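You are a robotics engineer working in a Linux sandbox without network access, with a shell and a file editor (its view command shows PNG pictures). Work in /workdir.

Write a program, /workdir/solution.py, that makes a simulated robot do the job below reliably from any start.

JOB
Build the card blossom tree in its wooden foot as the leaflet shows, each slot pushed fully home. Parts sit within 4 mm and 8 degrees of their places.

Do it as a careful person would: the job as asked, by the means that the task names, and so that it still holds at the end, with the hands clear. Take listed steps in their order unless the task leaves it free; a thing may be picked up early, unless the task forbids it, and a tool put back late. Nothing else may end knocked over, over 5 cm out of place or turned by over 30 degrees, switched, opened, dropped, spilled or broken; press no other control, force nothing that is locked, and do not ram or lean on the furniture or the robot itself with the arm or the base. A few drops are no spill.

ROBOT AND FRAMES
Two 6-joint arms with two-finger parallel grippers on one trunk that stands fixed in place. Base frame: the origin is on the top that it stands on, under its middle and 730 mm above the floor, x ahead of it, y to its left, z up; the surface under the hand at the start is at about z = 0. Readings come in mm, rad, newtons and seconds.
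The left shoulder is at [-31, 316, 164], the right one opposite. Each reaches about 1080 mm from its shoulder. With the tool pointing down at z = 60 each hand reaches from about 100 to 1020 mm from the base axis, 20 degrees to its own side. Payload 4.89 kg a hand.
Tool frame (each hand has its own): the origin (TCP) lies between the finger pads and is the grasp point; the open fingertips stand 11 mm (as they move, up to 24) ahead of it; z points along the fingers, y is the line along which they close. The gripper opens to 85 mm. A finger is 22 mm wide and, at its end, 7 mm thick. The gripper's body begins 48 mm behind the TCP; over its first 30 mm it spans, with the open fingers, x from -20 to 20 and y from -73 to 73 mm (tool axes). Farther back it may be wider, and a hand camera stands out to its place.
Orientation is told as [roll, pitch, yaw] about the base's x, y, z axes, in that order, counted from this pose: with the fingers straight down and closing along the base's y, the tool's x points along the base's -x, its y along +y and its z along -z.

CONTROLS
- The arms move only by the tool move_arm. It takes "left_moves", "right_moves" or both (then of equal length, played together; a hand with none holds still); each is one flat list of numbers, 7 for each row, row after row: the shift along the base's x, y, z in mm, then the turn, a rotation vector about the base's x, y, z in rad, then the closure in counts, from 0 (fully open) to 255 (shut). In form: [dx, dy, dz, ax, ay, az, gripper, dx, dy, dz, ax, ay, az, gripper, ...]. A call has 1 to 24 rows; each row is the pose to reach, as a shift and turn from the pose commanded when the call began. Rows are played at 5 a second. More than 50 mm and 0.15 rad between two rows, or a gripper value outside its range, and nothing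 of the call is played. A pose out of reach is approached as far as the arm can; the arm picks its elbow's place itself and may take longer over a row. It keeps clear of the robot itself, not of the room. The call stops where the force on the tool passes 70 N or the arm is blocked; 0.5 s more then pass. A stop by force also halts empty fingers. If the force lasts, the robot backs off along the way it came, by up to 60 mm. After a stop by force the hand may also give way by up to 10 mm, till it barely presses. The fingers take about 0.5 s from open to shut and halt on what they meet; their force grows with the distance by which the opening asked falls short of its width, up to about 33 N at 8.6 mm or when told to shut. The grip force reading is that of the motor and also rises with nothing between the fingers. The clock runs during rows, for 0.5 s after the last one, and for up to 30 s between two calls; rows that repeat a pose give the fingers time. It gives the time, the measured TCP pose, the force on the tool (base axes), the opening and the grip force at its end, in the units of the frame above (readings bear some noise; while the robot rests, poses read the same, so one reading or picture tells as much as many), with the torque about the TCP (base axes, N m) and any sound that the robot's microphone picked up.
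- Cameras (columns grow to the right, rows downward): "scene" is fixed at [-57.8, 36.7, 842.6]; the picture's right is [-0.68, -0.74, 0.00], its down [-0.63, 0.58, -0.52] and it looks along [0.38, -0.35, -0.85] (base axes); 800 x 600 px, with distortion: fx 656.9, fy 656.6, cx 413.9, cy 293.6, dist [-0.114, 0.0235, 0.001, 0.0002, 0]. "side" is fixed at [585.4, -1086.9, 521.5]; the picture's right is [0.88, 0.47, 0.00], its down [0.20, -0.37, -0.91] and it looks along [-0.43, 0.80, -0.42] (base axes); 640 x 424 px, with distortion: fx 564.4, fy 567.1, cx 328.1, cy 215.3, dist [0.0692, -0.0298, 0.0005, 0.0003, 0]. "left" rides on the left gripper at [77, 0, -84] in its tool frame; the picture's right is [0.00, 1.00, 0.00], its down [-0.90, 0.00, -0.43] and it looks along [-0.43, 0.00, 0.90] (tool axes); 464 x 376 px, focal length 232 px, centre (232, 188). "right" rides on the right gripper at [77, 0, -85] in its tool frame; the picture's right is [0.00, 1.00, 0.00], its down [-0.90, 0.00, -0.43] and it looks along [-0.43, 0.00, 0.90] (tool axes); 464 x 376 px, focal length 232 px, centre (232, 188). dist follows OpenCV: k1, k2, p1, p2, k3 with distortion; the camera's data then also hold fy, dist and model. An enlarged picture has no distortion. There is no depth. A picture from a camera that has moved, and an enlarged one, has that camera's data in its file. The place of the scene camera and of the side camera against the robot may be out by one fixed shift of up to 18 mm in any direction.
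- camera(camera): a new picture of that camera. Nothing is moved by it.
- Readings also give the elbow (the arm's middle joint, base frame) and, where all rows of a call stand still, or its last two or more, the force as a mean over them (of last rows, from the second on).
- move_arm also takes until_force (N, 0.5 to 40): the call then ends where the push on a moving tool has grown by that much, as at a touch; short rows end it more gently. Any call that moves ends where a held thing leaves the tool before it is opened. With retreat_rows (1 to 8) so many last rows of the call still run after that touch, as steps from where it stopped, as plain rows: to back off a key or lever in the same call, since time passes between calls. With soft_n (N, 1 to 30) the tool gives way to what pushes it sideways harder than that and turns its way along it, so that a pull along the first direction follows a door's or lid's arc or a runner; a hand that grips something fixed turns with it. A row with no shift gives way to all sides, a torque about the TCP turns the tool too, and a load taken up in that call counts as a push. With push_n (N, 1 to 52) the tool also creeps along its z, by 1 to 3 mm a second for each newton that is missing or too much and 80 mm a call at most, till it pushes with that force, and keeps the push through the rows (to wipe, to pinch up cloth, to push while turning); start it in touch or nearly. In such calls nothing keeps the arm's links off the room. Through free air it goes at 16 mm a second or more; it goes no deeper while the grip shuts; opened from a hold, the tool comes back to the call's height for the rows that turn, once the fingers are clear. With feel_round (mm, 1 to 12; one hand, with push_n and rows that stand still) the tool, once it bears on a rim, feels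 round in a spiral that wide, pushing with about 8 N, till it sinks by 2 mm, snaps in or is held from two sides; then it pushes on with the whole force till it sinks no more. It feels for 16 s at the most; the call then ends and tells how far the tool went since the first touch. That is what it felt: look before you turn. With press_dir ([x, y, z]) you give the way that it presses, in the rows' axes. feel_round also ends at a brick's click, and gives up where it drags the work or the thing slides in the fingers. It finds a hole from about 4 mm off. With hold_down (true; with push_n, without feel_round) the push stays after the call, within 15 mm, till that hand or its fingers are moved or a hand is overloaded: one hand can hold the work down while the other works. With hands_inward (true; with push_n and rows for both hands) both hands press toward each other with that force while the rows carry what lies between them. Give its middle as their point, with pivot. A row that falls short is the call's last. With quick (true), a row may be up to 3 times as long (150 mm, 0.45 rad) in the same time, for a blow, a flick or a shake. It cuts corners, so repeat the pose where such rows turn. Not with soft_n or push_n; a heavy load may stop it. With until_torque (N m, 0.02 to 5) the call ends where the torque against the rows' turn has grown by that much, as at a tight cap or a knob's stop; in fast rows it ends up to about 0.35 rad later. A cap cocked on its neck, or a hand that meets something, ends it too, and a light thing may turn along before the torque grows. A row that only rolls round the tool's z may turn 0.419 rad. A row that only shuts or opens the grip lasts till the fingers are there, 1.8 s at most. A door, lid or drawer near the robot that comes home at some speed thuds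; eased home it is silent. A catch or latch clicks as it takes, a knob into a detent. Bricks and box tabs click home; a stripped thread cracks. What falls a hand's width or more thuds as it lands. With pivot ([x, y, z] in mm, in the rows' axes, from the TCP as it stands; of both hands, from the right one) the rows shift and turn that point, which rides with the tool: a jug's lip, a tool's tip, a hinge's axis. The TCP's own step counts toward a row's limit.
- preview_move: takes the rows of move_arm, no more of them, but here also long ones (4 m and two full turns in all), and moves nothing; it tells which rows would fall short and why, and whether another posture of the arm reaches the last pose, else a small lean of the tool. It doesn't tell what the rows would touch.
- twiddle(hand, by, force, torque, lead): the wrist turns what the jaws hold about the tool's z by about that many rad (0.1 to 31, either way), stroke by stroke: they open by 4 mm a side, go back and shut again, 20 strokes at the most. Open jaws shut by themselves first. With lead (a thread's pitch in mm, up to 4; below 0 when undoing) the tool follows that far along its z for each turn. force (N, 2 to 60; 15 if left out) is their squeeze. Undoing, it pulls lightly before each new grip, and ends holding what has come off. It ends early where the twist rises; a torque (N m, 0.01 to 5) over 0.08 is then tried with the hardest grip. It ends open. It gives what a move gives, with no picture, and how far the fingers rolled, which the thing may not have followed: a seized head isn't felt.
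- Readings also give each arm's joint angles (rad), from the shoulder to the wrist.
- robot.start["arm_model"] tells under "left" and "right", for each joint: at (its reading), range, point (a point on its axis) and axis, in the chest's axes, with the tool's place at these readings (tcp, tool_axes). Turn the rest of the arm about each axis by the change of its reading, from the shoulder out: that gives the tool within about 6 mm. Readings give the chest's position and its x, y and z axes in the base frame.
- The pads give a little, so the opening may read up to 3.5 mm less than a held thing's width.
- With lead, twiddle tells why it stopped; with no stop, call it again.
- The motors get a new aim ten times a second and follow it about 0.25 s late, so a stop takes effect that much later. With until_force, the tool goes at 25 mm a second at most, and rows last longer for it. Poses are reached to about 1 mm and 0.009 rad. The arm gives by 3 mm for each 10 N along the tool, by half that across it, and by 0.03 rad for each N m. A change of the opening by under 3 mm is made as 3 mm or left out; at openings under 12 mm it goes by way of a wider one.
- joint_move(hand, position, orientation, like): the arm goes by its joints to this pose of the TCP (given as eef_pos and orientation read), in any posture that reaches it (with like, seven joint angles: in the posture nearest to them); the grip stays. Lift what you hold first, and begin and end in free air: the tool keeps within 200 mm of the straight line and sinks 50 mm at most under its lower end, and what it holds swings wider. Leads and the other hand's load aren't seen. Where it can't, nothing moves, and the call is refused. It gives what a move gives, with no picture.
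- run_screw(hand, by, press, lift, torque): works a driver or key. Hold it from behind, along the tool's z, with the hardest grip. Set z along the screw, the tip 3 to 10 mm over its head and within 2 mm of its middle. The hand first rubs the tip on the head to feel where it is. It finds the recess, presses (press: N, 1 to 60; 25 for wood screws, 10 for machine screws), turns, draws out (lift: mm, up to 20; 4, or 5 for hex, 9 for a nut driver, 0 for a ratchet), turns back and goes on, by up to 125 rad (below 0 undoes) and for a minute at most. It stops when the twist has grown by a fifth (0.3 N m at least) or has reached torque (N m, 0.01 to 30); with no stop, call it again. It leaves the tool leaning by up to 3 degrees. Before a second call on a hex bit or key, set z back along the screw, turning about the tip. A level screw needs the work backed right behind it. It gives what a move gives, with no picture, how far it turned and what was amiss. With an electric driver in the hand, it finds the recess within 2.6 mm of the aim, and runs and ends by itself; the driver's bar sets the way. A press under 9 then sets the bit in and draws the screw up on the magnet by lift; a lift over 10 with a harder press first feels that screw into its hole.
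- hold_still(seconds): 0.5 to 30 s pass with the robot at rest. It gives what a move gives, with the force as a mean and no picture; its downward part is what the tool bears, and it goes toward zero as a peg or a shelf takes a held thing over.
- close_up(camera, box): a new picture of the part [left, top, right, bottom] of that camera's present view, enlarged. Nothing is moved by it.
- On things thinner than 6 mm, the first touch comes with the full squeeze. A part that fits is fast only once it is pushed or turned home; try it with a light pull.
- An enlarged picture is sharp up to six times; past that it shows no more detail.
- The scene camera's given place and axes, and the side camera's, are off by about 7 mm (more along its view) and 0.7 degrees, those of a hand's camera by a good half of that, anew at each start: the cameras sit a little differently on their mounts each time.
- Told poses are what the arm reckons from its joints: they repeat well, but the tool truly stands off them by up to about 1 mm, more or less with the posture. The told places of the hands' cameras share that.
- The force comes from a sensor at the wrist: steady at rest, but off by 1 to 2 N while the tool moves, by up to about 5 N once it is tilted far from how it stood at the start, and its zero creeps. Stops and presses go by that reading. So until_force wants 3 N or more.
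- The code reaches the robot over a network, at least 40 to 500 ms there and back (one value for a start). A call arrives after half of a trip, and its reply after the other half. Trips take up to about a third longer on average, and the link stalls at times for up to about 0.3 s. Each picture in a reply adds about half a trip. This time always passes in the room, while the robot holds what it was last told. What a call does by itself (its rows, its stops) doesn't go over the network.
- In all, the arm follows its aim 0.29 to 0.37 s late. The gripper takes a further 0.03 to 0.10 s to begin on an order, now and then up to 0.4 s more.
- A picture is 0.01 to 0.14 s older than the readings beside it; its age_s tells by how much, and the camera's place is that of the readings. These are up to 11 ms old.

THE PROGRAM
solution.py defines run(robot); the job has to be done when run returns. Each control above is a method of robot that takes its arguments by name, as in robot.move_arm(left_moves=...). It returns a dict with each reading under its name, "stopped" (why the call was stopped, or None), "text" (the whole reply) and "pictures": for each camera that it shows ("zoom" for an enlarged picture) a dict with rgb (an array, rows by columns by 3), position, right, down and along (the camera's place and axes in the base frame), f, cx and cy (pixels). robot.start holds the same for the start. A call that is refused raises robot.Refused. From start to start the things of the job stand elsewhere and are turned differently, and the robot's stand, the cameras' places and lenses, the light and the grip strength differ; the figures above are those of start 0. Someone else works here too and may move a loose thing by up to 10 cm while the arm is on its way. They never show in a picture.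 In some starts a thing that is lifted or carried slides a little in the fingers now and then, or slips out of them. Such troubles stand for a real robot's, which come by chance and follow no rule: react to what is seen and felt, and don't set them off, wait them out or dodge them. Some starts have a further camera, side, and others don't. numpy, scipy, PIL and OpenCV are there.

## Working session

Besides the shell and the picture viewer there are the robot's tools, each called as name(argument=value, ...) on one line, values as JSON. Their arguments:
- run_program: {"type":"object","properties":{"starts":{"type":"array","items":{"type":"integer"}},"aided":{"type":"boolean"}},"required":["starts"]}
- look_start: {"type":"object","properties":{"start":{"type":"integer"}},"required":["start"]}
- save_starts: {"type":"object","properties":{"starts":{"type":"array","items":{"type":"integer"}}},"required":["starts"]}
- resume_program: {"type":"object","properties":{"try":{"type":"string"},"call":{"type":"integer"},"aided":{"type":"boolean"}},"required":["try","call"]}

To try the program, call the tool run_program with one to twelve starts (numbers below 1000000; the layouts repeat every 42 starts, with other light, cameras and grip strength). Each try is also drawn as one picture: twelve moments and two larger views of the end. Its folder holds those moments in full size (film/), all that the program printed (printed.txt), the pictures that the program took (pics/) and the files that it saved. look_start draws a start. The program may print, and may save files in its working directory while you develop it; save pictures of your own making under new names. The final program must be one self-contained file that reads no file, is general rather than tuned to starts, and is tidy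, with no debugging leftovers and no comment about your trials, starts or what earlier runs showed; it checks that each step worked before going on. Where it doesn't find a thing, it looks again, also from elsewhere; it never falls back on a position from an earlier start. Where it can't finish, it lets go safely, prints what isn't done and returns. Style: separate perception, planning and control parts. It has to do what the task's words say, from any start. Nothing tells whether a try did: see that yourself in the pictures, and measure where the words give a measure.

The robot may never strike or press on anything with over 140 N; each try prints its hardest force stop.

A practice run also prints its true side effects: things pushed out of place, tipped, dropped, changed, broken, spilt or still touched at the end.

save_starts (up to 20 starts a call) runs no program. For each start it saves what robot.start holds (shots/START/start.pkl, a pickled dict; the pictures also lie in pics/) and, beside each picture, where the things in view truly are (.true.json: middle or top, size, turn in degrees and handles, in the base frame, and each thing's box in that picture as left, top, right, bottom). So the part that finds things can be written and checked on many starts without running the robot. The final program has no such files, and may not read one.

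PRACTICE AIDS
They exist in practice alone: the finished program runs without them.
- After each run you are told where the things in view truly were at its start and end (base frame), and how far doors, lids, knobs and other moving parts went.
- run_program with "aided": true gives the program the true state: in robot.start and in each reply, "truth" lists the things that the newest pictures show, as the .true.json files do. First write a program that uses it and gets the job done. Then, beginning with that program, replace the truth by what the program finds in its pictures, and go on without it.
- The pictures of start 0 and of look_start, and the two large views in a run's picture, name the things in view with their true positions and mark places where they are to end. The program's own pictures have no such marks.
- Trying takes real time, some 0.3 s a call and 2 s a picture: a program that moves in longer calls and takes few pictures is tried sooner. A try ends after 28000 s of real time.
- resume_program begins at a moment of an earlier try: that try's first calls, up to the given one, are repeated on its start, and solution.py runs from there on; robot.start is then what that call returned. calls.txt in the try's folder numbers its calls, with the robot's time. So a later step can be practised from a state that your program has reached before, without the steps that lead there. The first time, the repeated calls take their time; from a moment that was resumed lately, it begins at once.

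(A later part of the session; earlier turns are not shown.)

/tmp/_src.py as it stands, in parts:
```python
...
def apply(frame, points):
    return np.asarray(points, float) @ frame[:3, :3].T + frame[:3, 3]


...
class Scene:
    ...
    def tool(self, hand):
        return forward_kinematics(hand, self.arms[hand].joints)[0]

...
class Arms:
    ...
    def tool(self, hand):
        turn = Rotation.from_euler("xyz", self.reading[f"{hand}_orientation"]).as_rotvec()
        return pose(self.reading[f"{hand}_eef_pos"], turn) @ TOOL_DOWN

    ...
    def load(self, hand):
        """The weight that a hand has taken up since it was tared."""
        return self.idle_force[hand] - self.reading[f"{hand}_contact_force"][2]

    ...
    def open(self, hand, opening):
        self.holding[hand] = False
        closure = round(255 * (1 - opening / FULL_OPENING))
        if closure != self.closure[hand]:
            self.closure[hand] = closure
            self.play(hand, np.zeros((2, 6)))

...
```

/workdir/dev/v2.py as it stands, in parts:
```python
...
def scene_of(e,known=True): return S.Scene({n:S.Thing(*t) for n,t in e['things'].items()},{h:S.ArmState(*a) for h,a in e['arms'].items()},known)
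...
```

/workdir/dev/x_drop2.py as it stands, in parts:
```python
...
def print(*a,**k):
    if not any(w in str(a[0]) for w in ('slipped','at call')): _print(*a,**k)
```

run_program(starts=[1,3,9,11,21,29,30,32])

```text
start 1: the program ran to its end; ended at 1175 s after 519 calls; force stops 0; side effects: none; picture: runs/039_start1/film.png
truly, at the start (base frame, mm): tree foot middle [304.0, -311.0, 16.0], turned 22.0 degrees; short trunk card middle [201.0, -545.0, 93.0], turned -87.0 degrees; tall trunk card middle [271.0, -540.0, 113.0], turned -87.0 degrees; blossom disc middle [241.0, -84.0, 35.0], turned -100.0 degrees; blossom disc middle [279.0, -91.0, 35.0], turned -100.0 degrees; blossom disc middle [316.0, -98.0, 35.0], turned -100.0 degrees; blossom disc middle [353.0, -105.0, 35.0], turned -100.0 degrees; blossom disc middle [391.0, -112.0, 35.0], turned -100.0 degrees; blossom disc middle [178.0, 36.0, 35.0], turned -77.0 degrees; blossom disc middle [215.0, 44.0, 35.0], turned -77.0 degrees; blossom disc middle [252.0, 53.0, 35.0], turned -77.0 degrees; blossom disc middle [289.0, 61.0, 35.0], turned -77.0 degrees; leaflet middle [548.0, -108.0, 133.0], turned -89.0 degrees; middle post middle [375.0, 142.0, 72.0], turned 90.0 degrees; blossom rack middle [316.0, -98.0, 12.0], turned -100.0 degrees; trunk stand middle [235.0, -542.0, 15.0], turned -87.0 degrees
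truly, at the end (base frame, mm): tree foot middle [304.0, -311.0, 16.0], turned 22.0 degrees; short trunk card middle [304.0, -312.0, 95.0], turned -68.0 degrees; tall trunk card middle [304.0, -312.0, 115.0], turned 23.0 degrees; blossom disc middle [264.0, -215.0, 137.0], turned -157.0 degrees; blossom disc middle [279.0, -91.0, 35.0], turned -100.0 degrees; blossom disc middle [316.0, -98.0, 35.0], turned -100.0 degrees; blossom disc middle [344.0, -409.0, 137.0], turned -157.0 degrees; blossom disc middle [391.0, -112.0, 35.0], turned -100.0 degrees; blossom disc middle [178.0, 36.0, 35.0], turned -77.0 degrees; blossom disc middle [215.0, 44.0, 35.0], turned -77.0 degrees; blossom disc middle [269.0, 57.0, 38.0], turned -77.0 degrees; blossom disc middle [290.0, 61.0, 35.0], turned -77.0 degrees
  drop disc 2 of rack5 [ 350. -104.  123.] call 173
  held disc 2 of rack5 [ 0.  -0.  14.3 -0.   2.7  0. ]
Setback: disc 2 of rack5 did not go into its slot.
  drop disc 3 of rack4 [249.  52. 126.] call 256
Setback: the hand missed disc 3 of rack4.
  fallen 0 [268.  57.  37.] [270.  57.  40.] 38
  sweep l [-13. -32.   0.] lean 0 call 301
  fallen 0 [256.  25.  26.] [269.  57.  37.] 32
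  sweep l [-13. -32.   0.] lean 0 call 322
  fallen 0 [256.  25.  26.] [270.  57.  37.] 30
  sweep l [-13. -32.   0.] lean 0 call 343
  fallen 0 [257.  25.  26.] [269.  57.  37.] 32
  sweep l [-13. -32.   0.] lean 0 call 364
  fallen 0 [256.  24.  26.] [270.  57.  37.] 35
  sweep l [-13. -32.   0.] lean 0 call 385
  fallen 0 [256.  24.  26.] [270.  57.  37.] 31
  sweep l [-13. -32.   0.] lean 0 call 406
  fallen 0 [257.  25.  26.] [269.  56.  37.] 36
  drop disc 5 of rack5 [245. -86. 121.] call 443
  held disc 5 of rack5 [-0.1 -0.  15.4 -0.  -0.8  0. ]
Setback: disc 5 of rack5 did not go into its slot.
Stopping: enough.
Not done: disc 2 of rack5 short; disc 3 of rack4 None; disc 5 of rack5 short.
l-0.2/0.7 r0.2/0.7 r-4.1 r-0.2/0.7 l-3.8 l1.4*
min score 0.56 calls 519 real 1683 clock 1175.0

start 3: the program ran to its end; ended at 1320 s after 605 calls; force stops 0; side effects: none; picture: runs/039_start3/film.png
truly, at the start (base frame, mm): tree foot middle [278.0, -303.0, 16.0], turned 61.0 degrees; short trunk card middle [292.0, -526.0, 93.0], turned -101.0 degrees; tall trunk card middle [361.0, -539.0, 113.0], turned -101.0 degrees; blossom disc middle [199.0, -136.0, 35.0], turned -66.0 degrees; blossom disc middle [234.0, -121.0, 35.0], turned -66.0 degrees; blossom disc middle [269.0, -105.0, 35.0], turned -66.0 degrees; blossom disc middle [303.0, -90.0, 35.0], turned -66.0 degrees; blossom disc middle [338.0, -74.0, 35.0], turned -66.0 degrees; blossom disc middle [321.0, 42.0, 35.0], turned -92.0 degrees; blossom disc middle [359.0, 41.0, 35.0], turned -92.0 degrees; blossom disc middle [397.0, 39.0, 35.0], turned -92.0 degrees; blossom disc middle [435.0, 38.0, 35.0], turned -92.0 degrees; leaflet middle [568.0, -250.0, 133.0], turned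 -100.0 degrees; trunk stand middle [325.0, -532.0, 15.0], turned -101.0 degrees; blossom rack middle [378.0, 40.0, 12.0], turned -92.0 degrees; middle post middle [375.0, 143.0, 72.0], turned 90.0 degrees
truly, at the end (base frame, mm): tree foot middle [278.0, -303.0, 16.0], turned 61.0 degrees; short trunk card middle [278.0, -303.0, 95.0], turned -119.0 degrees; tall trunk card middle [278.0, -303.0, 115.0], turned -29.0 degrees; blossom disc middle [369.0, -355.0, 137.0], turned 61.0 degrees; blossom disc middle [237.0, -121.0, 35.0], turned -67.0 degrees; blossom disc middle [272.0, -106.0, 35.0], turned -67.0 degrees; blossom disc middle [321.0, -95.0, 25.0], turned -82.0 degrees; blossom disc middle [342.0, -76.0, 35.0], turned -67.0 degrees; blossom disc middle [322.0, 42.0, 35.0], turned -92.0 degrees; blossom disc middle [227.0, -395.0, 137.0], turned 151.0 degrees; blossom disc middle [329.0, -211.0, 137.0], turned -29.0 degrees; blossom disc middle [436.0, 38.0, 35.0], turned -92.0 degrees
  drop disc 3 of rack4 [364.  40.  82.] call 173
Setback: the hand missed disc 3 of rack4.
  fallen 0 [394. -72.   2.] [394. -72.   2.] 0
  pinch 50.0
  drop disc 2 of rack4 [402.  40. 116.] call 313
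  held disc 2 of rack4 [-0.6 -0.2 14.4 -0.1 -0.5 -0.1]
Setback: disc 2 of rack4 did not go into its slot.
  drop disc 4 of rack5 [302. -91. 102.] call 393
Setback: the hand missed disc 4 of rack5.
  fallen 0 [322. -85.  35.] [324. -84.  42.] 38
  sweep l [-29.  19.   0.] lean 0 call 438
  fallen 0 [295. -64.  26.] [322. -84.  34.] 20
  sweep l [-29.  19.   0.] lean 0 call 459
  fallen 0 [293. -64.  26.] [327. -85.  43.] 38
  sweep l [-32.  13.   0.] lean 20 call 480
  fallen 0 [294. -72.  26.] [324. -87.  38.] 31
  sweep l [-29.  19.   0.] lean 0 call 502
  fallen 0 [295. -67.  26.] [324. -87.  37.] 26
  sweep l [-29.  19.   0.] lean 0 call 523
  fallen 0 [295. -67.  26.] [324. -87.  37.] 25
  sweep l [-29.  19.   0.] lean 0 call 544
  fallen 0 [295. -68.  26.] [321. -94.  28.] 13
Stopping: enough.
Not done: disc 3 of rack4 short; disc 2 of rack4 short; disc 4 of rack5 None.
l0.0/0.5 r-0.1/0.7 l-1.2/0.7 l-4.7 l0.1/0.7 l-1.0
min score 0.59 calls 605 real 1908 clock 1319.7

start 9: the program ran to its end; ended at 850 s after 453 calls; force stops 0; side effects: none; picture: runs/039_start9/film.png
truly, at the start (base frame, mm): tree foot middle [332.0, -148.0, 16.0], turned -17.0 degrees; short trunk card middle [307.0, -472.0, 93.0], turned -87.0 degrees; tall trunk card middle [377.0, -469.0, 113.0], turned -87.0 degrees; blossom disc middle [115.0, 28.0, 35.0], turned -91.0 degrees; blossom disc middle [153.0, 27.0, 35.0], turned -91.0 degrees; blossom disc middle [191.0, 27.0, 35.0], turned -91.0 degrees; blossom disc middle [229.0, 26.0, 35.0], turned -91.0 degrees; blossom disc middle [267.0, 25.0, 35.0], turned -91.0 degrees; blossom disc middle [283.0, 163.0, 35.0], turned -97.0 degrees; blossom disc middle [321.0, 159.0, 35.0], turned -97.0 degrees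; blossom disc middle [358.0, 154.0, 35.0], turned -97.0 degrees; blossom disc middle [396.0, 150.0, 35.0], turned -97.0 degrees; middle post middle [375.0, 243.0, 72.0], turned 90.0 degrees; leaflet middle [564.0, -24.0, 133.0], turned -94.0 degrees; blossom rack middle [340.0, 157.0, 12.0], turned -97.0 degrees; brass collar middle [370.0, 313.0, 8.0], turned 90.0 degrees
truly, at the end (base frame, mm): tree foot middle [332.0, -148.0, 16.0], turned -17.0 degrees; short trunk card middle [332.0, -149.0, 95.0], turned -17.0 degrees; tall trunk card middle [332.0, -148.0, 115.0], turned 73.0 degrees; blossom disc middle [115.0, 28.0, 35.0], turned -91.0 degrees; blossom disc middle [153.0, 27.0, 35.0], turned -91.0 degrees; blossom disc middle [191.0, 27.0, 35.0], turned -91.0 degrees; blossom disc middle [271.0, -326.0, 25.0], turned -180.0 degrees; blossom disc middle [267.0, 25.0, 35.0], turned -91.0 degrees; blossom disc middle [283.0, 162.0, 35.0], turned -96.0 degrees; blossom disc middle [433.0, -178.0, 137.0], turned -106.0 degrees; blossom disc middle [232.0, -119.0, 137.0], turned -106.0 degrees; blossom disc middle [397.0, 149.0, 35.0], turned -96.0 degrees
  drop disc 3 of rack4 [318. 160. 113.] call 175
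  held disc 3 of rack4 [-1.3  0.1 14.2  0.  -0.5 -0. ]
Setback: disc 3 of rack4 did not go into its slot.
  drop disc 2 of rack4 [363. 154. 135.] call 258
Setback: the hand missed disc 2 of rack4.
  fallen 0 [334. 155.  26.] [335. 156.  26.] 0
  sweep l [-19. -29.   0.] lean 20 call 306
  fallen 0 [316. 127.  26.] [318. 131.  26.] 0
  pinch 49.9
  drop disc 4 of rack5 [234.  25. 116.] call 399
  held disc 4 of rack5 [ 1.1 -0.1 15.   0.   2.4  0. ]
Setback: disc 4 of rack5 did not go into its slot.
Stopping: there is no way to go on.
Not done: disc 3 of rack4 short; disc 2 of rack4 short; disc 4 of rack5 None.
l-0.2/0.7 r-0.2/0.7 l-4.2 l-0.9/0.8 l0.8/0.7 l-4.2
min score 0.58 calls 453 real 1305 clock 849.5

start 11: the program ran to its end; ended at 1626 s after 739 calls; force stops 0; side effects: none; picture: runs/039_start11/film.png
truly, at the start (base frame, mm): tree foot middle [315.0, -150.0, 16.0], turned -93.0 degrees; short trunk card middle [380.0, -431.0, 93.0], turned -99.0 degrees; tall trunk card middle [450.0, -441.0, 113.0], turned -99.0 degrees; blossom disc middle [212.0, -2.0, 35.0], turned -91.0 degrees; blossom disc middle [250.0, -3.0, 35.0], turned -91.0 degrees; blossom disc middle [288.0, -4.0, 35.0], turned -91.0 degrees; blossom disc middle [326.0, -5.0, 35.0], turned -91.0 degrees; blossom disc middle [364.0, -5.0, 35.0], turned -91.0 degrees; blossom disc middle [293.0, 137.0, 35.0], turned -84.0 degrees; blossom disc middle [331.0, 141.0, 35.0], turned -84.0 degrees; blossom disc middle [369.0, 144.0, 35.0], turned -84.0 degrees; blossom disc middle [407.0, 148.0, 35.0], turned -84.0 degrees; leaflet middle [584.0, -52.0, 133.0], turned -96.0 degrees; trunk stand middle [413.0, -436.0, 15.0], turned -99.0 degrees; middle post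 middle [375.0, 243.0, 72.0], turned 90.0 degrees; leaflet middle [574.0, 483.0, 133.0], turned -90.0 degrees
truly, at the end (base frame, mm): tree foot middle [315.0, -150.0, 16.0], turned -93.0 degrees; short trunk card middle [315.0, -150.0, 95.0], turned 177.0 degrees; tall trunk card middle [315.0, -150.0, 115.0], turned 87.0 degrees; blossom disc middle [230.0, -3.0, 38.0], turned -91.0 degrees; blossom disc middle [251.0, -3.0, 35.0], turned -91.0 degrees; blossom disc middle [288.0, -4.0, 35.0], turned -91.0 degrees; blossom disc middle [210.0, -144.0, 137.0], turned 87.0 degrees; blossom disc middle [364.0, -5.0, 35.0], turned -91.0 degrees; blossom disc middle [290.0, 137.0, 35.0], turned -85.0 degrees; blossom disc middle [328.0, 141.0, 35.0], turned -85.0 degrees; blossom disc middle [348.0, 142.0, 38.0], turned -85.0 degrees; blossom disc middle [404.0, 148.0, 35.0], turned -85.0 degrees
  held short [ 3.6 -0.2 -4.6  0.3 -1.8  0. ]
Setback: short did not go into its slot.
  drop disc 3 of rack4 [373. 145. 103.] call 234
Setback: the hand missed disc 3 of rack4.
  fallen 0 [352. 143.  36.] [353. 144.  44.] 42
  sweep l [ 19. -29.   0.] lean 20 call 279
  fallen 0 [372. 115.  26.] [351. 142.  41.] 39
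  sweep l [ 19. -29.   0.] lean 20 call 297
  fallen 0 [371. 113.  26.] [351. 142.  41.] 39
  sweep l [ 19. -29.   0.] lean 20 call 315
  fallen 0 [370. 113.  26.] [351. 142.  41.] 39
  sweep l [ 19. -29.   0.] lean 20 call 333
  fallen 0 [371. 113.  26.] [352. 142.  41.] 38
  sweep l [ 19. -29.   0.] lean 20 call 351
  fallen 0 [371. 113.  26.] [350. 142.  41.] 39
  sweep l [ 25. -25.   0.] lean 20 call 369
  fallen 0 [375. 117.  26.] [352. 143.  42.] 41
Setback: the hand missed disc 2 of rack4.
Setback: the hand missed disc 2 of rack4.
Setback: the hand missed disc 2 of rack4.
  drop disc 5 of rack5 [209.  -2. 103.] call 439
Setback: the hand missed disc 5 of rack5.
  fallen 0 [230.  -4.  34.] [232.  -4.  39.] 38
  sweep l [-19.  29.   0.] lean 0 call 484
  fallen 0 [212.  25.  26.] [232.  -3.  38.] 32
  sweep l [-19.  29.   0.] lean 0 call 505
  fallen 0 [213.  26.  26.] [232.  -3.  37.] 34
  sweep l [-19.  29.   0.] lean 0 call 526
  fallen 0 [213.  26.  26.] [233.  -3.  38.] 32
  sweep l [-19.  29.   0.] lean 0 call 547
  fallen 0 [213.  26.  26.] [233.  -3.  37.] 34
  sweep l [-19.  29.   0.] lean 0 call 568
  fallen 0 [213.  26.  26.] [233.  -3.  37.] 34
  sweep l [-19.  29.   0.] lean 0 call 589
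  fallen 0 [214.  26.  26.] [233.  -3.  38.] 33
  drop disc 2 of rack5 [322.  -3. 112.] call 633
  held disc 2 of rack5 [ 1.2  0.3 14.5  0.   1.2 -0. ]
Setback: disc 2 of rack5 did not go into its slot.
Stopping: enough.
Not done: disc 3 of rack4 None; disc 5 of rack5 None; disc 2 of rack5 short.
l24.2* l1.1/0.7 r-0.2/0.7 l-4.2 l1.2*/0.8 l-0.3
min score 0.56 calls 739 real 2419 clock 1626.1

start 21: the program ran to its end; ended at 589 s after 326 calls; force stops 0; side effects: none; picture: runs/039_start21/film.png
truly, at the start (base frame, mm): tree foot middle [218.0, -59.0, 16.0], turned 174.0 degrees; short trunk card middle [367.0, -232.0, 93.0], turned -77.0 degrees; tall trunk card middle [435.0, -215.0, 113.0], turned -77.0 degrees; blossom disc middle [161.0, 81.0, 35.0], turned -91.0 degrees; blossom disc middle [199.0, 80.0, 35.0], turned -91.0 degrees; blossom disc middle [237.0, 80.0, 35.0], turned -91.0 degrees; blossom disc middle [275.0, 79.0, 35.0], turned -91.0 degrees; blossom disc middle [313.0, 78.0, 35.0], turned -91.0 degrees; blossom disc middle [186.0, 182.0, 35.0], turned -54.0 degrees; blossom disc middle [217.0, 204.0, 35.0], turned -54.0 degrees; blossom disc middle [248.0, 226.0, 35.0], turned -54.0 degrees; blossom disc middle [279.0, 248.0, 35.0], turned -54.0 degrees; leaflet middle [617.0, -49.0, 133.0], turned -89.0 degrees; middle post middle [375.0, 343.0, 72.0], turned 90.0 degrees; leaflet middle [574.0, 583.0, 133.0], turned -90.0 degrees; trunk stand middle [399.0, -224.0, 15.0], turned -77.0 degrees
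truly, at the end (base frame, mm): tree foot middle [218.0, -59.0, 16.0], turned 174.0 degrees; short trunk card middle [217.0, -59.0, 95.0], turned -6.0 degrees; tall trunk card middle [217.0, -59.0, 115.0], turned 84.0 degrees; blossom disc middle [161.0, 81.0, 35.0], turned -91.0 degrees; blossom disc middle [199.0, 80.0, 35.0], turned -91.0 degrees; blossom disc middle [237.0, 80.0, 35.0], turned -91.0 degrees; blossom disc middle [275.0, 79.0, 35.0], turned -91.0 degrees; blossom disc middle [313.0, 78.0, 35.0], turned -91.0 degrees; blossom disc middle [185.0, 182.0, 35.0], turned -54.0 degrees; blossom disc middle [216.0, 204.0, 35.0], turned -54.0 degrees; blossom disc middle [271.0, -473.0, 25.0], turned 60.0 degrees; blossom disc middle [278.0, 248.0, 35.0], turned -55.0 degrees; trunk stand middle [398.0, -224.0, 15.0], turned -76.0 degrees
  held tall [-3.  -0.1  0.3  0.1 -0.   0. ]
Setback: tall did not go into its slot.
  drop disc 3 of rack4 [244. 222. 109.] call 206
  held disc 3 of rack4 [-1.4 -0.  15.1 -0.1  0.9  0. ]
Setback: disc 3 of rack4 did not go into its slot.
  held disc 3 of rack4 [-2.8 -0.2  0.2 -0.1 -1.1 -0. ]
Setback: disc 3 of rack4 did not go into its slot.
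  held disc 3 of rack4 [-0.4 -0.2 -0.  -0.   0.  -0. ]
Setback: disc 3 of rack4 did not go into its slot.
Stopping: there is no way to go on.
Not done: disc 3 of rack4 None.
r-0.1/0.7 l65.0* l0.3/0.7 l-4.2 l13.1* l10.9*
min score 0.64 calls 326 real 951 clock 588.8

start 29: the program ran to its end; ended at 1803 s after 828 calls; force stops 0; side effects: none; picture: runs/039_start29/film.png
truly, at the start (base frame, mm): tree foot middle [308.0, -274.0, 16.0], turned 8.0 degrees; short trunk card middle [277.0, -517.0, 93.0], turned -102.0 degrees; tall trunk card middle [346.0, -532.0, 113.0], turned -102.0 degrees; blossom disc middle [124.0, -105.0, 35.0], turned -102.0 degrees; blossom disc middle [161.0, -113.0, 35.0], turned -102.0 degrees; blossom disc middle [198.0, -120.0, 35.0], turned -102.0 degrees; blossom disc middle [236.0, -128.0, 35.0], turned -102.0 degrees; blossom disc middle [273.0, -135.0, 35.0], turned -102.0 degrees; blossom disc middle [172.0, 24.0, 35.0], turned -80.0 degrees; blossom disc middle [210.0, 31.0, 35.0], turned -80.0 degrees; blossom disc middle [247.0, 37.0, 35.0], turned -80.0 degrees; blossom disc middle [285.0, 44.0, 35.0], turned -80.0 degrees; middle post middle [375.0, 142.0, 72.0], turned 90.0 degrees; trunk stand middle [310.0, -524.0, 15.0], turned -102.0 degrees; blossom rack middle [229.0, 34.0, 12.0], turned -80.0 degrees; caddy knob middle [265.0, 133.0, 19.0], turned 90.0 degrees
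truly, at the end (base frame, mm): tree foot middle [308.0, -274.0, 16.0], turned 8.0 degrees; short trunk card middle [308.0, -274.0, 95.0], turned -82.0 degrees; tall trunk card middle [308.0, -274.0, 115.0], turned -172.0 degrees; blossom disc middle [293.0, -170.0, 137.0], turned -172.0 degrees; blossom disc middle [161.0, -113.0, 35.0], turned -102.0 degrees; blossom disc middle [198.0, -120.0, 35.0], turned -102.0 degrees; blossom disc middle [236.0, -128.0, 35.0], turned -102.0 degrees; blossom disc middle [273.0, -135.0, 35.0], turned -102.0 degrees; blossom disc middle [171.0, 24.0, 35.0], turned -80.0 degrees; blossom disc middle [323.0, -378.0, 137.0], turned 9.0 degrees; blossom disc middle [411.0, 176.0, 1.0], turned 12.0 degrees; blossom disc middle [283.0, 43.0, 35.0], turned -80.0 degrees
  drop disc 3 of rack4 [251.  38. 132.] call 181
Setback: the hand missed disc 3 of rack4.
  fallen 0 [227.  35.  38.] [233.  37.  46.] 42
  sweep l [ 19. -29.   0.] lean 0 call 226
  fallen 0 [252.   8.  26.] [235.  36.  26.] 0
  pinch 50.1
Setback: the hand missed disc 3 of rack4.
Setback: the hand missed disc 3 of rack4.
Setback: the hand missed disc 3 of rack4.
  drop disc 2 of rack4 [206.  30. 101.] call 451
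Setback: the hand missed disc 2 of rack4.
  fallen 0 [233.  35.  26.] [234.  35.  26.] 0
  pinch 50.1
Setback: the left arm was stopped: stopped in row 1 (right hand): the held thing left the tool; the commanded pose is now the measured one.
Setback: the hand missed disc 2 of rack4.
  fallen 0 [323.  65.   2.] [323.  65.   2.] 0
  sweep r [ 13. -32.   0.] lean 34 call 594
  fallen 0 [337.  32.   2.] [336.  37.   2.] 0
  sweep l [  7. -34.   0.] lean 20 call 625
  fallen 0 [343.   2.   2.] [343.  10.   2.] 0
  pinch 50.1
  held disc 2 of rack4 [-0.4 -0.   0.8 -0.   0.  -0. ]
Setback: disc 2 of rack4 did not go into its slot.
  drop disc 5 of rack5 [ 120. -103.  119.] call 757
  held disc 5 of rack5 [-0.7  0.1 13.9  0.  -0.3  0. ]
Setback: disc 5 of rack5 did not go into its slot.
Stopping: enough.
Not done: disc 3 of rack4 None; disc 2 of rack4 short; disc 5 of rack5 short.
l-0.1/0.7 r0.3/0.7 l7.6* l-0.3/0.7 l-3.7 l-0.4
min score 0.18 calls 828 real 2732 clock 1803.0

start 30: the program ran to its end; ended at 488 s after 224 calls; force stops 0; side effects: none; picture: runs/039_start30/film.png
truly, at the start (base frame, mm): tree foot middle [370.0, -86.0, 16.0], turned 74.0 degrees; short trunk card middle [152.0, -217.0, 93.0], turned -66.0 degrees; tall trunk card middle [217.0, -189.0, 113.0], turned -66.0 degrees; blossom disc middle [248.0, 124.0, 35.0], turned -94.0 degrees; blossom disc middle [286.0, 122.0, 35.0], turned -94.0 degrees; blossom disc middle [324.0, 119.0, 35.0], turned -94.0 degrees; blossom disc middle [362.0, 117.0, 35.0], turned -94.0 degrees; blossom disc middle [400.0, 114.0, 35.0], turned -94.0 degrees; blossom disc middle [290.0, 257.0, 35.0], turned -99.0 degrees; blossom disc middle [327.0, 250.0, 35.0], turned -99.0 degrees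; blossom disc middle [365.0, 244.0, 35.0], turned -99.0 degrees; blossom disc middle [402.0, 238.0, 35.0], turned -99.0 degrees; leaflet middle [558.0, -96.0, 133.0], turned -90.0 degrees; leaflet middle [573.0, 583.0, 133.0], turned -90.0 degrees; middle post middle [375.0, 343.0, 72.0], turned 90.0 degrees; disc roll middle [375.0, 493.0, 24.0], turned 90.0 degrees
truly, at the end (base frame, mm): tree foot middle [370.0, -86.0, 16.0], turned 74.0 degrees; short trunk card middle [370.0, -87.0, 95.0], turned -16.0 degrees; tall trunk card middle [370.0, -87.0, 115.0], turned 74.0 degrees; blossom disc middle [248.0, 124.0, 35.0], turned -94.0 degrees; blossom disc middle [286.0, 122.0, 35.0], turned -94.0 degrees; blossom disc middle [324.0, 119.0, 35.0], turned -94.0 degrees; blossom disc middle [362.0, 117.0, 35.0], turned -94.0 degrees; blossom disc middle [400.0, 114.0, 35.0], turned -94.0 degrees; blossom disc middle [290.0, 257.0, 35.0], turned -99.0 degrees; blossom disc middle [269.0, -401.0, 25.0], turned 0.0 degrees; blossom disc middle [365.0, 244.0, 35.0], turned -99.0 degrees; blossom disc middle [402.0, 238.0, 35.0], turned -99.0 degrees
  drop disc 2 of rack4 [324. 250. 135.] call 168
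  held disc 2 of rack4 [ 2.2 -0.  15.2 -0.   1.6  0. ]
Setback: disc 2 of rack4 did not go into its slot.
Stopping: there is no way to go on.
Not done: disc 2 of rack4 None.
l0.1/0.6 l0.0/0.7 l-3.4
min score 0.56 calls 224 real 727 clock 487.9

start 32: the program ran to its end; ended at 652 s after 350 calls; force stops 0; side effects: none; picture: runs/039_start32/film.png
truly, at the start (base frame, mm): tree foot middle [224.0, -254.0, 16.0], turned 62.0 degrees; short trunk card middle [399.0, -486.0, 93.0], turned -120.0 degrees; tall trunk card middle [459.0, -522.0, 113.0], turned -120.0 degrees; blossom disc middle [228.0, -65.0, 35.0], turned -101.0 degrees; blossom disc middle [265.0, -72.0, 35.0], turned -101.0 degrees; blossom disc middle [303.0, -79.0, 35.0], turned -101.0 degrees; blossom disc middle [340.0, -86.0, 35.0], turned -101.0 degrees; blossom disc middle [378.0, -93.0, 35.0], turned -101.0 degrees; blossom disc middle [272.0, 22.0, 35.0], turned -78.0 degrees; blossom disc middle [309.0, 30.0, 35.0], turned -78.0 degrees; blossom disc middle [346.0, 38.0, 35.0], turned -78.0 degrees; blossom disc middle [383.0, 46.0, 35.0], turned -78.0 degrees; leaflet middle [596.0, -163.0, 133.0], turned -96.0 degrees; trunk stand middle [427.0, -503.0, 15.0], turned -120.0 degrees; blossom rack middle [328.0, 34.0, 12.0], turned -78.0 degrees; blossom rack middle [303.0, -79.0, 12.0], turned -101.0 degrees
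truly, at the end (base frame, mm): tree foot middle [224.0, -254.0, 16.0], turned 62.0 degrees; short trunk card middle [223.0, -254.0, 95.0], turned -118.0 degrees; tall trunk card middle [223.0, -254.0, 115.0], turned -28.0 degrees; blossom disc middle [228.0, -65.0, 35.0], turned -101.0 degrees; blossom disc middle [265.0, -72.0, 35.0], turned -101.0 degrees; blossom disc middle [303.0, -79.0, 35.0], turned -101.0 degrees; blossom disc middle [340.0, -86.0, 35.0], turned -101.0 degrees; blossom disc middle [378.0, -93.0, 35.0], turned -101.0 degrees; blossom disc middle [271.0, 22.0, 35.0], turned -78.0 degrees; blossom disc middle [271.0, -475.0, 25.0], turned 60.0 degrees; blossom disc middle [174.0, -346.0, 137.0], turned -28.0 degrees; blossom disc middle [383.0, 46.0, 35.0], turned -78.0 degrees; trunk stand middle [427.0, -503.0, 15.0], turned -120.0 degrees; blossom rack middle [303.0, -79.0, 12.0], turned -101.0 degrees; leaflet middle [596.0, -163.0, 133.0], turned -96.0 degrees
  drop disc 2 of rack4 [342.  39.  90.] call 163
  held disc 2 of rack4 [ 0.2 -0.  14.2 -0.  -1.1  0. ]
Setback: disc 2 of rack4 did not go into its slot.
  drop disc 3 of rack4 [312.  32. 134.] call 252
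  held disc 3 of rack4 [32.1  0.1  0.4 -0.   0.2  0. ]
Setback: disc 3 of rack4 did not go into its slot.
  held disc 3 of rack4 [-33.7   0.   13.6  -0.    1.4   0. ]
Setback: disc 3 of rack4 did not go into its slot.
  held disc 3 of rack4 [ 1.7 -0.1 -0.6 -0.  -1.3 -0.1]
Setback: disc 3 of rack4 did not go into its slot.
Stopping: there is no way to go on.
Not done: disc 2 of rack4 short; disc 3 of rack4 None.
r-0.1/0.7 r-0.2/0.7 l-4.6 l-0.3/0.7 l-3.7 l-3.7 l9.2*
min score 0.62 calls 350 real 1011 clock 652.4
```

```bash
cd /workdir/dev; ./py <<'E'
runs=sorted(os.path.basename(os.path.dirname(p)) for p in glob.glob('/workdir/runs/03[789]_*/log.pkl'))
good=[]
for run in runs:
    L=pickle.load(open(f'/workdir/runs/{run}/log.pkl','rb'))
    prev={}; out=[]
    for e in L:
        if e.get('root','').startswith('rack') and 'take_hold' in e['by']:
            T=scene_of(e).tool(e['hand']); tip=S.apply(T,(0,0,24))
            ds=[k for k in e['fit'] if k.startswith('disc')]
            if not ds: continue
            k=min(ds,key=lambda k:np.linalg.norm((e['fit'][k][:3,3]-tip)[:2]))
            if k in prev: out.append((e['n'],round(float(e['support'][k]),2),int(e['shown'][k])))
            else: good.append(e['support'][k])
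            prev[k]=1
    if out: print(run,out)
print(np.percentile(good,[0,1,2,5,25,50]),len(good))
E
```

```text
037_start53 [(255, 0.76, 41), (523, 0.75, 40)]
037_start54 [(247, 0.11, 38), (262, 0.08, 38), (264, 0.09, 38), (279, 0.1, 38), (281, 0.09, 38), (296, 0.11, 38), (298, 0.1, 38), (317, 0.12, 38), (319, 0.11, 38), (334, 0.05, 38), (336, 0.08, 38)]
037_start55 [(463, 0.77, 39)]
038_start83 [(468, 0.75, 40)]
038_start87 [(394, 0.44, 39), (451, 0.44, 39), (508, 0.45, 39), (565, 0.45, 39), (622, 0.42, 39), (679, 0.42, 39)]
039_start1 [(187, 0.48, 39), (268, 0.47, 40), (455, 0.41, 40)]
039_start11 [(246, 0.22, 50), (408, 0.43, 41), (420, 0.43, 41), (451, 0.36, 40), (645, 0.49, 48), (708, 0.76, 40)]
039_start21 [(218, 0.38, 49)]
039_start29 [(193, 0.42, 40), (463, 0.55, 40), (771, 0.4, 49)]
039_start3 [(185, 0.47, 41), (325, 0.4, 50), (405, 0.45, 39)]
039_start30 [(180, 0.36, 50)]
039_start32 [(175, 0.46, 50), (264, 0.45, 49)]
039_start9 [(187, 0.41, 41), (270, 0.51, 41), (411, 0.52, 39)]
[0.06 0.64 0.69 0.71 0.74 0.75] 237
```

```bash
cd /workdir; ls; wc -l dev/src/*; cat dev/build.sh; cat dev/src/10_geometry.py dev/src/20_kit.py
```

```text
dev
pics
runs
shots
solution.py
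start0
summ.py
summ2.py
   102 dev/src/10_geometry.py
   192 dev/src/20_kit.py
   144 dev/src/30_robot.py
   224 dev/src/40_scene.py
   284 dev/src/50_edges.py
   233 dev/src/55_sight.py
   224 dev/src/60_paths.py
   612 dev/src/65_job_plan.py
   165 dev/src/70_control.py
   542 dev/src/80_job.py
  2722 total
#!/bin/sh
# usage: build.sh [extra files appended]
cd /workdir/dev; cat src/[1-9]*.py "$@" > /workdir/solution.py
"""Builds the card blossom tree with two arms.

The parts are found with the hand cameras, every motion is checked against a model of
the robot and the table, and every step is verified before the next one begins.
Lengths are in mm and angles in rad; poses are 4 x 4 matrices in the base frame.
"""
import collections
import contextlib
import functools
import itertools
import re
from dataclasses import astuple, dataclass, replace

import cv2
import numpy as np
from scipy.sparse.csgraph import dijkstra
from scipy.spatial.transform import Rotation

HANDS = ("left", "right")
OTHER = {"left": "right", "right": "left"}
UP = np.array([0.0, 0.0, 1.0])


class Trouble(Exception):
    """A step did not work out as planned."""


# ======================================================================================
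# Geometry
# ======================================================================================

def pose(position=(0, 0, 0), turn=(0, 0, 0)):
    """Pose from a position and a rotation vector."""
    result = np.eye(4)
    result[:3, :3] = Rotation.from_rotvec(turn).as_matrix()
    result[:3, 3] = position
    return result


def level_pose(x, y, yaw, z=0.0):
    return pose((x, y, z), (0, 0, yaw))


def inverse(frame):
    result = np.eye(4)
    result[:3, :3] = frame[:3, :3].T
    result[:3, 3] = -frame[:3, :3].T @ frame[:3, 3]
    return result


def apply(frame, points):
    return np.asarray(points, float) @ frame[:3, :3].T + frame[:3, 3]


def shifted(frame, shifts):
    """A pose moved along the base's axes; several shifts give several poses."""
    result = np.tile(frame, np.shape(shifts)[:-1] + (1, 1))
    result[..., :3, 3] += shifts
    return result


def yaw_of(frame):
    return np.arctan2(frame[1, 0], frame[0, 0])


def turn_between(a, b):
    """Rotation vector about the base's axes that takes pose a to pose b."""
    return Rotation.from_matrix(b[:3, :3] @ a[:3, :3].T).as_rotvec()


def gap(a, b):
    """Distance and angle between two poses."""
    return np.linalg.norm(a[:3, 3] - b[:3, 3]), np.linalg.norm(turn_between(a, b))


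def blend(a, b, share):
    result = pose(a[:3, 3] + share * (b[:3, 3] - a[:3, 3]), share * turn_between(a, b))
    result[:3, :3] = result[:3, :3] @ a[:3, :3]
    return result


def wrap(angle, period=2 * np.pi):
    return (angle + period / 2) % period - period / 2


def unit(vectors):
    return vectors / np.maximum(np.linalg.norm(vectors, axis=-1, keepdims=True), 1e-9)


def sample_outline(corners, step, trim=0.0):
    """Points along a counter-clockwise polygon, and their outward normals."""
    points, normals = [], []
    for a, b in zip(corners, np.roll(corners, -1, axis=0)):
        length = np.linalg.norm(b - a)
        if length < 2 * trim + 0.5:
            continue
        along = (b - a) / length
        count = max(1, round((length - 2 * trim) / step))
        for offset in trim + (np.arange(count) + 0.5) / count * (length - 2 * trim):
            points.append(a + offset * along)
            normals.append((along[1], -along[0]))
    return np.array(points), np.array(normals)


# ======================================================================================
# The kit
# ======================================================================================

CARDS = ("short", "tall")
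RACKS = {"rack5": 5, "rack4": 4}
CARD_THICKNESS = 3.0
SLOT_WIDTH = 3.5
DISC_RADIUS = 25.0
DISC_SLOT_DEPTH = 13.0
TIP_SLOT_DEPTH = 12.0
FOOT_SLOT_FLOOR = 12.0
STAND_SLOT_FLOOR = 10.0
CROSSING_HEIGHT = 65.3
STAND_OFFSETS = (-35.3, 35.3)
RACK_PITCH = 38.0
RACK_DISC_HEIGHT = 35.0
FACE_UP = pose(turn=(np.pi / 2, 0, 0))


@dataclass(frozen=True)
class Edges:
    """Points on the edges of a shape: their direction, and the normals of the two faces that meet there.

    A crease shows whenever one of its faces does; other edges show only against the background.
    """
    points: np.ndarray
    tangents: np.ndarray
    faces: np.ndarray
    creases: np.ndarray

    @classmethod
    def joined(cls, parts):
        return cls(*(np.concatenate(column) for column in zip(*(astuple(part) for part in parts))))

    @classmethod
    def line(cls, a, b, faces, step, crease=True):
        a, b = np.array(a, float), np.array(b, float)
        count = max(1, round(np.linalg.norm(b - a) / step))
        return cls(a + np.outer((np.arange(count) + 0.5) / count, b - a), np.tile(unit(b - a), (count, 1)),
                   np.tile(np.array(faces, float), (count, 1, 1)), np.full(count, crease))


class Prism:
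    """A counter-clockwise outline in the x-z plane of its frame, extruded along y."""

    BORDER = 80

    def __init__(self, outline, thickness=CARD_THICKNESS, step=4.0, marks=()):
        self.outline = np.array(outline, float)
        low, high = self.outline.min(0), self.outline.max(0)
        self.centre = np.insert(low + high, 1, 0) / 2
        self.half = np.insert(high - low, 1, thickness) / 2
        self.radius = np.hypot(np.linalg.norm(self.outline - self.centre[::2], axis=1).max(), thickness / 2)
        self.footprint = np.array([(1, -1, 0), (1, 1, 0), (-1, 1, 0), (-1, -1, 0)]) * self.half
        self.origin = np.floor(low) - self.BORDER
        size = np.ceil(high - low).astype(int) + 2 * self.BORDER
        inside = np.zeros(size[::-1], np.uint8)
        cv2.fillPoly(inside, [np.round((self.outline - self.origin) * 16).astype(np.int32)], 1, shift=4)
        self.field = (cv2.distanceTransform(1 - inside, cv2.DIST_L2, 5)
                      - np.maximum(cv2.distanceTransform(inside, cv2.DIST_L2, 5) - 1, 0))
        self.edges = Edges.joined([*self.edge_lines(step), *marks])

    def edge_lines(self, step):
        corners, side = np.insert(self.outline, 1, 0, axis=1), np.array([0, self.half[1], 0])
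        following = np.roll(corners, -1, axis=0)
        rims = np.cross(unit(side), unit(following - corners))
        for a, b, rim, last_rim in zip(corners, following, rims, np.roll(rims, 1, axis=0)):
            yield Edges.line(a - side, a + side, (last_rim, rim), step, crease=self.half[1] > CARD_THICKNESS)
            for face in (side, -side):
                yield Edges.line(a + face, b + face, (unit(face), rim), step)

    def outline_distance(self, flat_points):
        """Signed distance from the outline, below zero inside."""
        cells = np.round(flat_points - self.origin).astype(int)
        inner = np.clip(cells, 0, np.array(self.field.shape[::-1]) - 1)
        return self.field[inner[..., 1], inner[..., 0]] + np.abs(cells - inner).max(-1)

    def distance(self, points):
        flat = self.outline_distance(points[..., ::2])
        across = np.abs(points[..., 1]) - self.half[1]
        return np.hypot(np.maximum(flat, 0), np.maximum(across, 0)) + np.minimum(np.maximum(flat, across), 0)

    def hides(self, eye, points, margin):
        """Which points the shape, grown by a margin, hides from an eye."""
        rays = eye - points
        rays = np.where(np.abs(rays) < 1e-6, 1e-6, rays)
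        walls = (self.centre + np.outer((-1, 1), self.half + margin)[:, None] - points) / rays
        enter, leave = np.maximum(walls.min(0).max(1), 0), np.minimum(walls.max(0).min(1), 1)
        hidden = enter < leave
        shares = np.linspace(enter[hidden], leave[hidden], 16)[..., None]
        hidden[hidden] = self.outline_distance((points[hidden] + shares * rays[hidden])[..., ::2]).min(0) < margin
        return hidden

    def face(self):
        """Points of the middle plane that lie well within the outline."""
        flat = np.stack(np.meshgrid(*map(np.arange, self.outline.min(0), self.outline.max(0), (6, 6))), axis=-1)
        return np.insert(flat[self.outline_distance(flat) < -4], 1, 0, axis=1)

    def spheres(self):
        """Small spheres (x, y, z, radius) along the outline, for a card or disc that is carried."""
        flat, _ = sample_outline(self.outline, 14.0, trim=2.0)
        return np.c_[flat[:, 0], np.zeros(len(flat)), flat[:, 1], np.full(len(flat), 2.0)]


def block(length, width, height, slots):
    """A wooden block that stands on the origin, with slots in its top, each given by its two ends."""
    marks = []
    for a, b in np.array(slots, float):
        a, b = np.r_[a, height], np.r_[b, height]
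        across = SLOT_WIDTH / 2 * np.cross(UP, unit(b - a))
        marks += [Edges.line(a + side, b + side, (UP, UP), 4.0) for side in (across, -across)]
    outline = [(-length / 2, 0), (length / 2, 0), (length / 2, height), (-length / 2, height)]
    return Prism(outline, width, 6.0, marks)


def rack_offsets(rack):
    return (np.arange(RACKS[rack]) - (RACKS[rack] - 1) / 2) * RACK_PITCH


def mirrored(half):
    return half + [(-x, z) for x, z in reversed(half)]


def tip_notch(x, top):
    """A chamfered slot in a top edge, passed from right to left."""
    floor = top - TIP_SLOT_DEPTH
    return [(x + 3.5, top), (x + 1.7, top - 4), (x + 1.7, floor),
            (x - 1.7, floor), (x - 1.7, top - 4), (x - 3.5, top)]


def disc_outline():
    mouth = np.arcsin(3.5 / DISC_RADIUS)
    rim = [(DISC_RADIUS * np.sin(a), -DISC_RADIUS * np.cos(a)) for a in np.linspace(mouth, np.pi - 0.06, 24)]
    return mirrored([(1.7, DISC_SLOT_DEPTH - DISC_RADIUS), (1.7, 4 - DISC_RADIUS)] + rim)


BRANCHES = ([(33.5, 0), (35, 3), (35, 22), (22, 40), (19, 58), (58, 71.5), (100, 88.5), (118, 105), (118, 125)]
            + tip_notch(105, 125)
            + [(92, 125), (89, 111), (55, 94), (20, 84.5), (20, 97.5), (50, 118.5), (68, 141), (68, 165)]
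            + tip_notch(55, 165) + [(42, 165), (40, 143.5), (16, 124.5)])
SHAPES = {
    "short": Prism(mirrored(BRANCHES + [(15, 130), (3.5, 130), (1.7, 126), (1.7, CROSSING_HEIGHT)])),
    "tall": Prism(mirrored([(1.7, CROSSING_HEIGHT), (1.7, 4), (3.5, 0)] + BRANCHES + [(13, 150), (13, 205)]
                           + tip_notch(0, 205)[:3])),
    "disc": Prism(disc_outline()),
    "foot": block(120, 120, 32, [(4 * end, 35 * end) for end in np.array([(1, 0), (0, 1), (-1, 0), (0, -1)])]),
    "stand": block(90, 106, 30, [((-35, y), (35, y)) for y in STAND_OFFSETS]),
    "rack5": block(65, 188, 24, [((-22, y), (22, y)) for y in rack_offsets("rack5")]),
    "rack4": block(65, 150, 24, [((-22, y), (22, y)) for y in rack_offsets("rack4")]),
    "leaflet": Prism([(-97, 0), (97, 0), (56, 265)], thickness=420, step=15.0),
}


@dataclass(frozen=True)
class Tip:
    """A slotted branch tip: its card, its place on that card and the colour that it takes."""
    card: str
    x: float
    top: float
    colour: str

    def seat(self):
        """Pose of the seated disc in the card's frame."""
        height = self.top - TIP_SLOT_DEPTH + DISC_RADIUS - DISC_SLOT_DEPTH
        return level_pose(self.x, 0, np.pi / 2, height)


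TIPS = ([Tip(card, x, 125, "pink") for card in CARDS for x in (105, -105)]
        + [Tip(card, x, 165, "white") for card in CARDS for x in (55, -55)]
        + [Tip("tall", 0, 205, "yellow")])


def rack_seat(rack, index):
    """Pose of a disc in the frame of its rack."""
    return pose((0, rack_offsets(rack)[index], RACK_DISC_HEIGHT))


def resting(tilt):
    """Pose of a disc that lies, leans or stands on the table, tilted from flat by an angle."""
    return pose((DISC_RADIUS * np.sin(tilt) + CARD_THICKNESS / 2 * np.cos(tilt)) * UP, (np.pi / 2 - tilt, 0, 0))


def stand_seat(index):
    return pose((0, STAND_OFFSETS[index], STAND_SLOT_FLOOR))


def foot_seat(quarter):
    """Pose of a card in the foot's frame, for each of the four ways to put it in."""
    return level_pose(0, 0, quarter * np.pi / 2, FOOT_SLOT_FLOOR)
```

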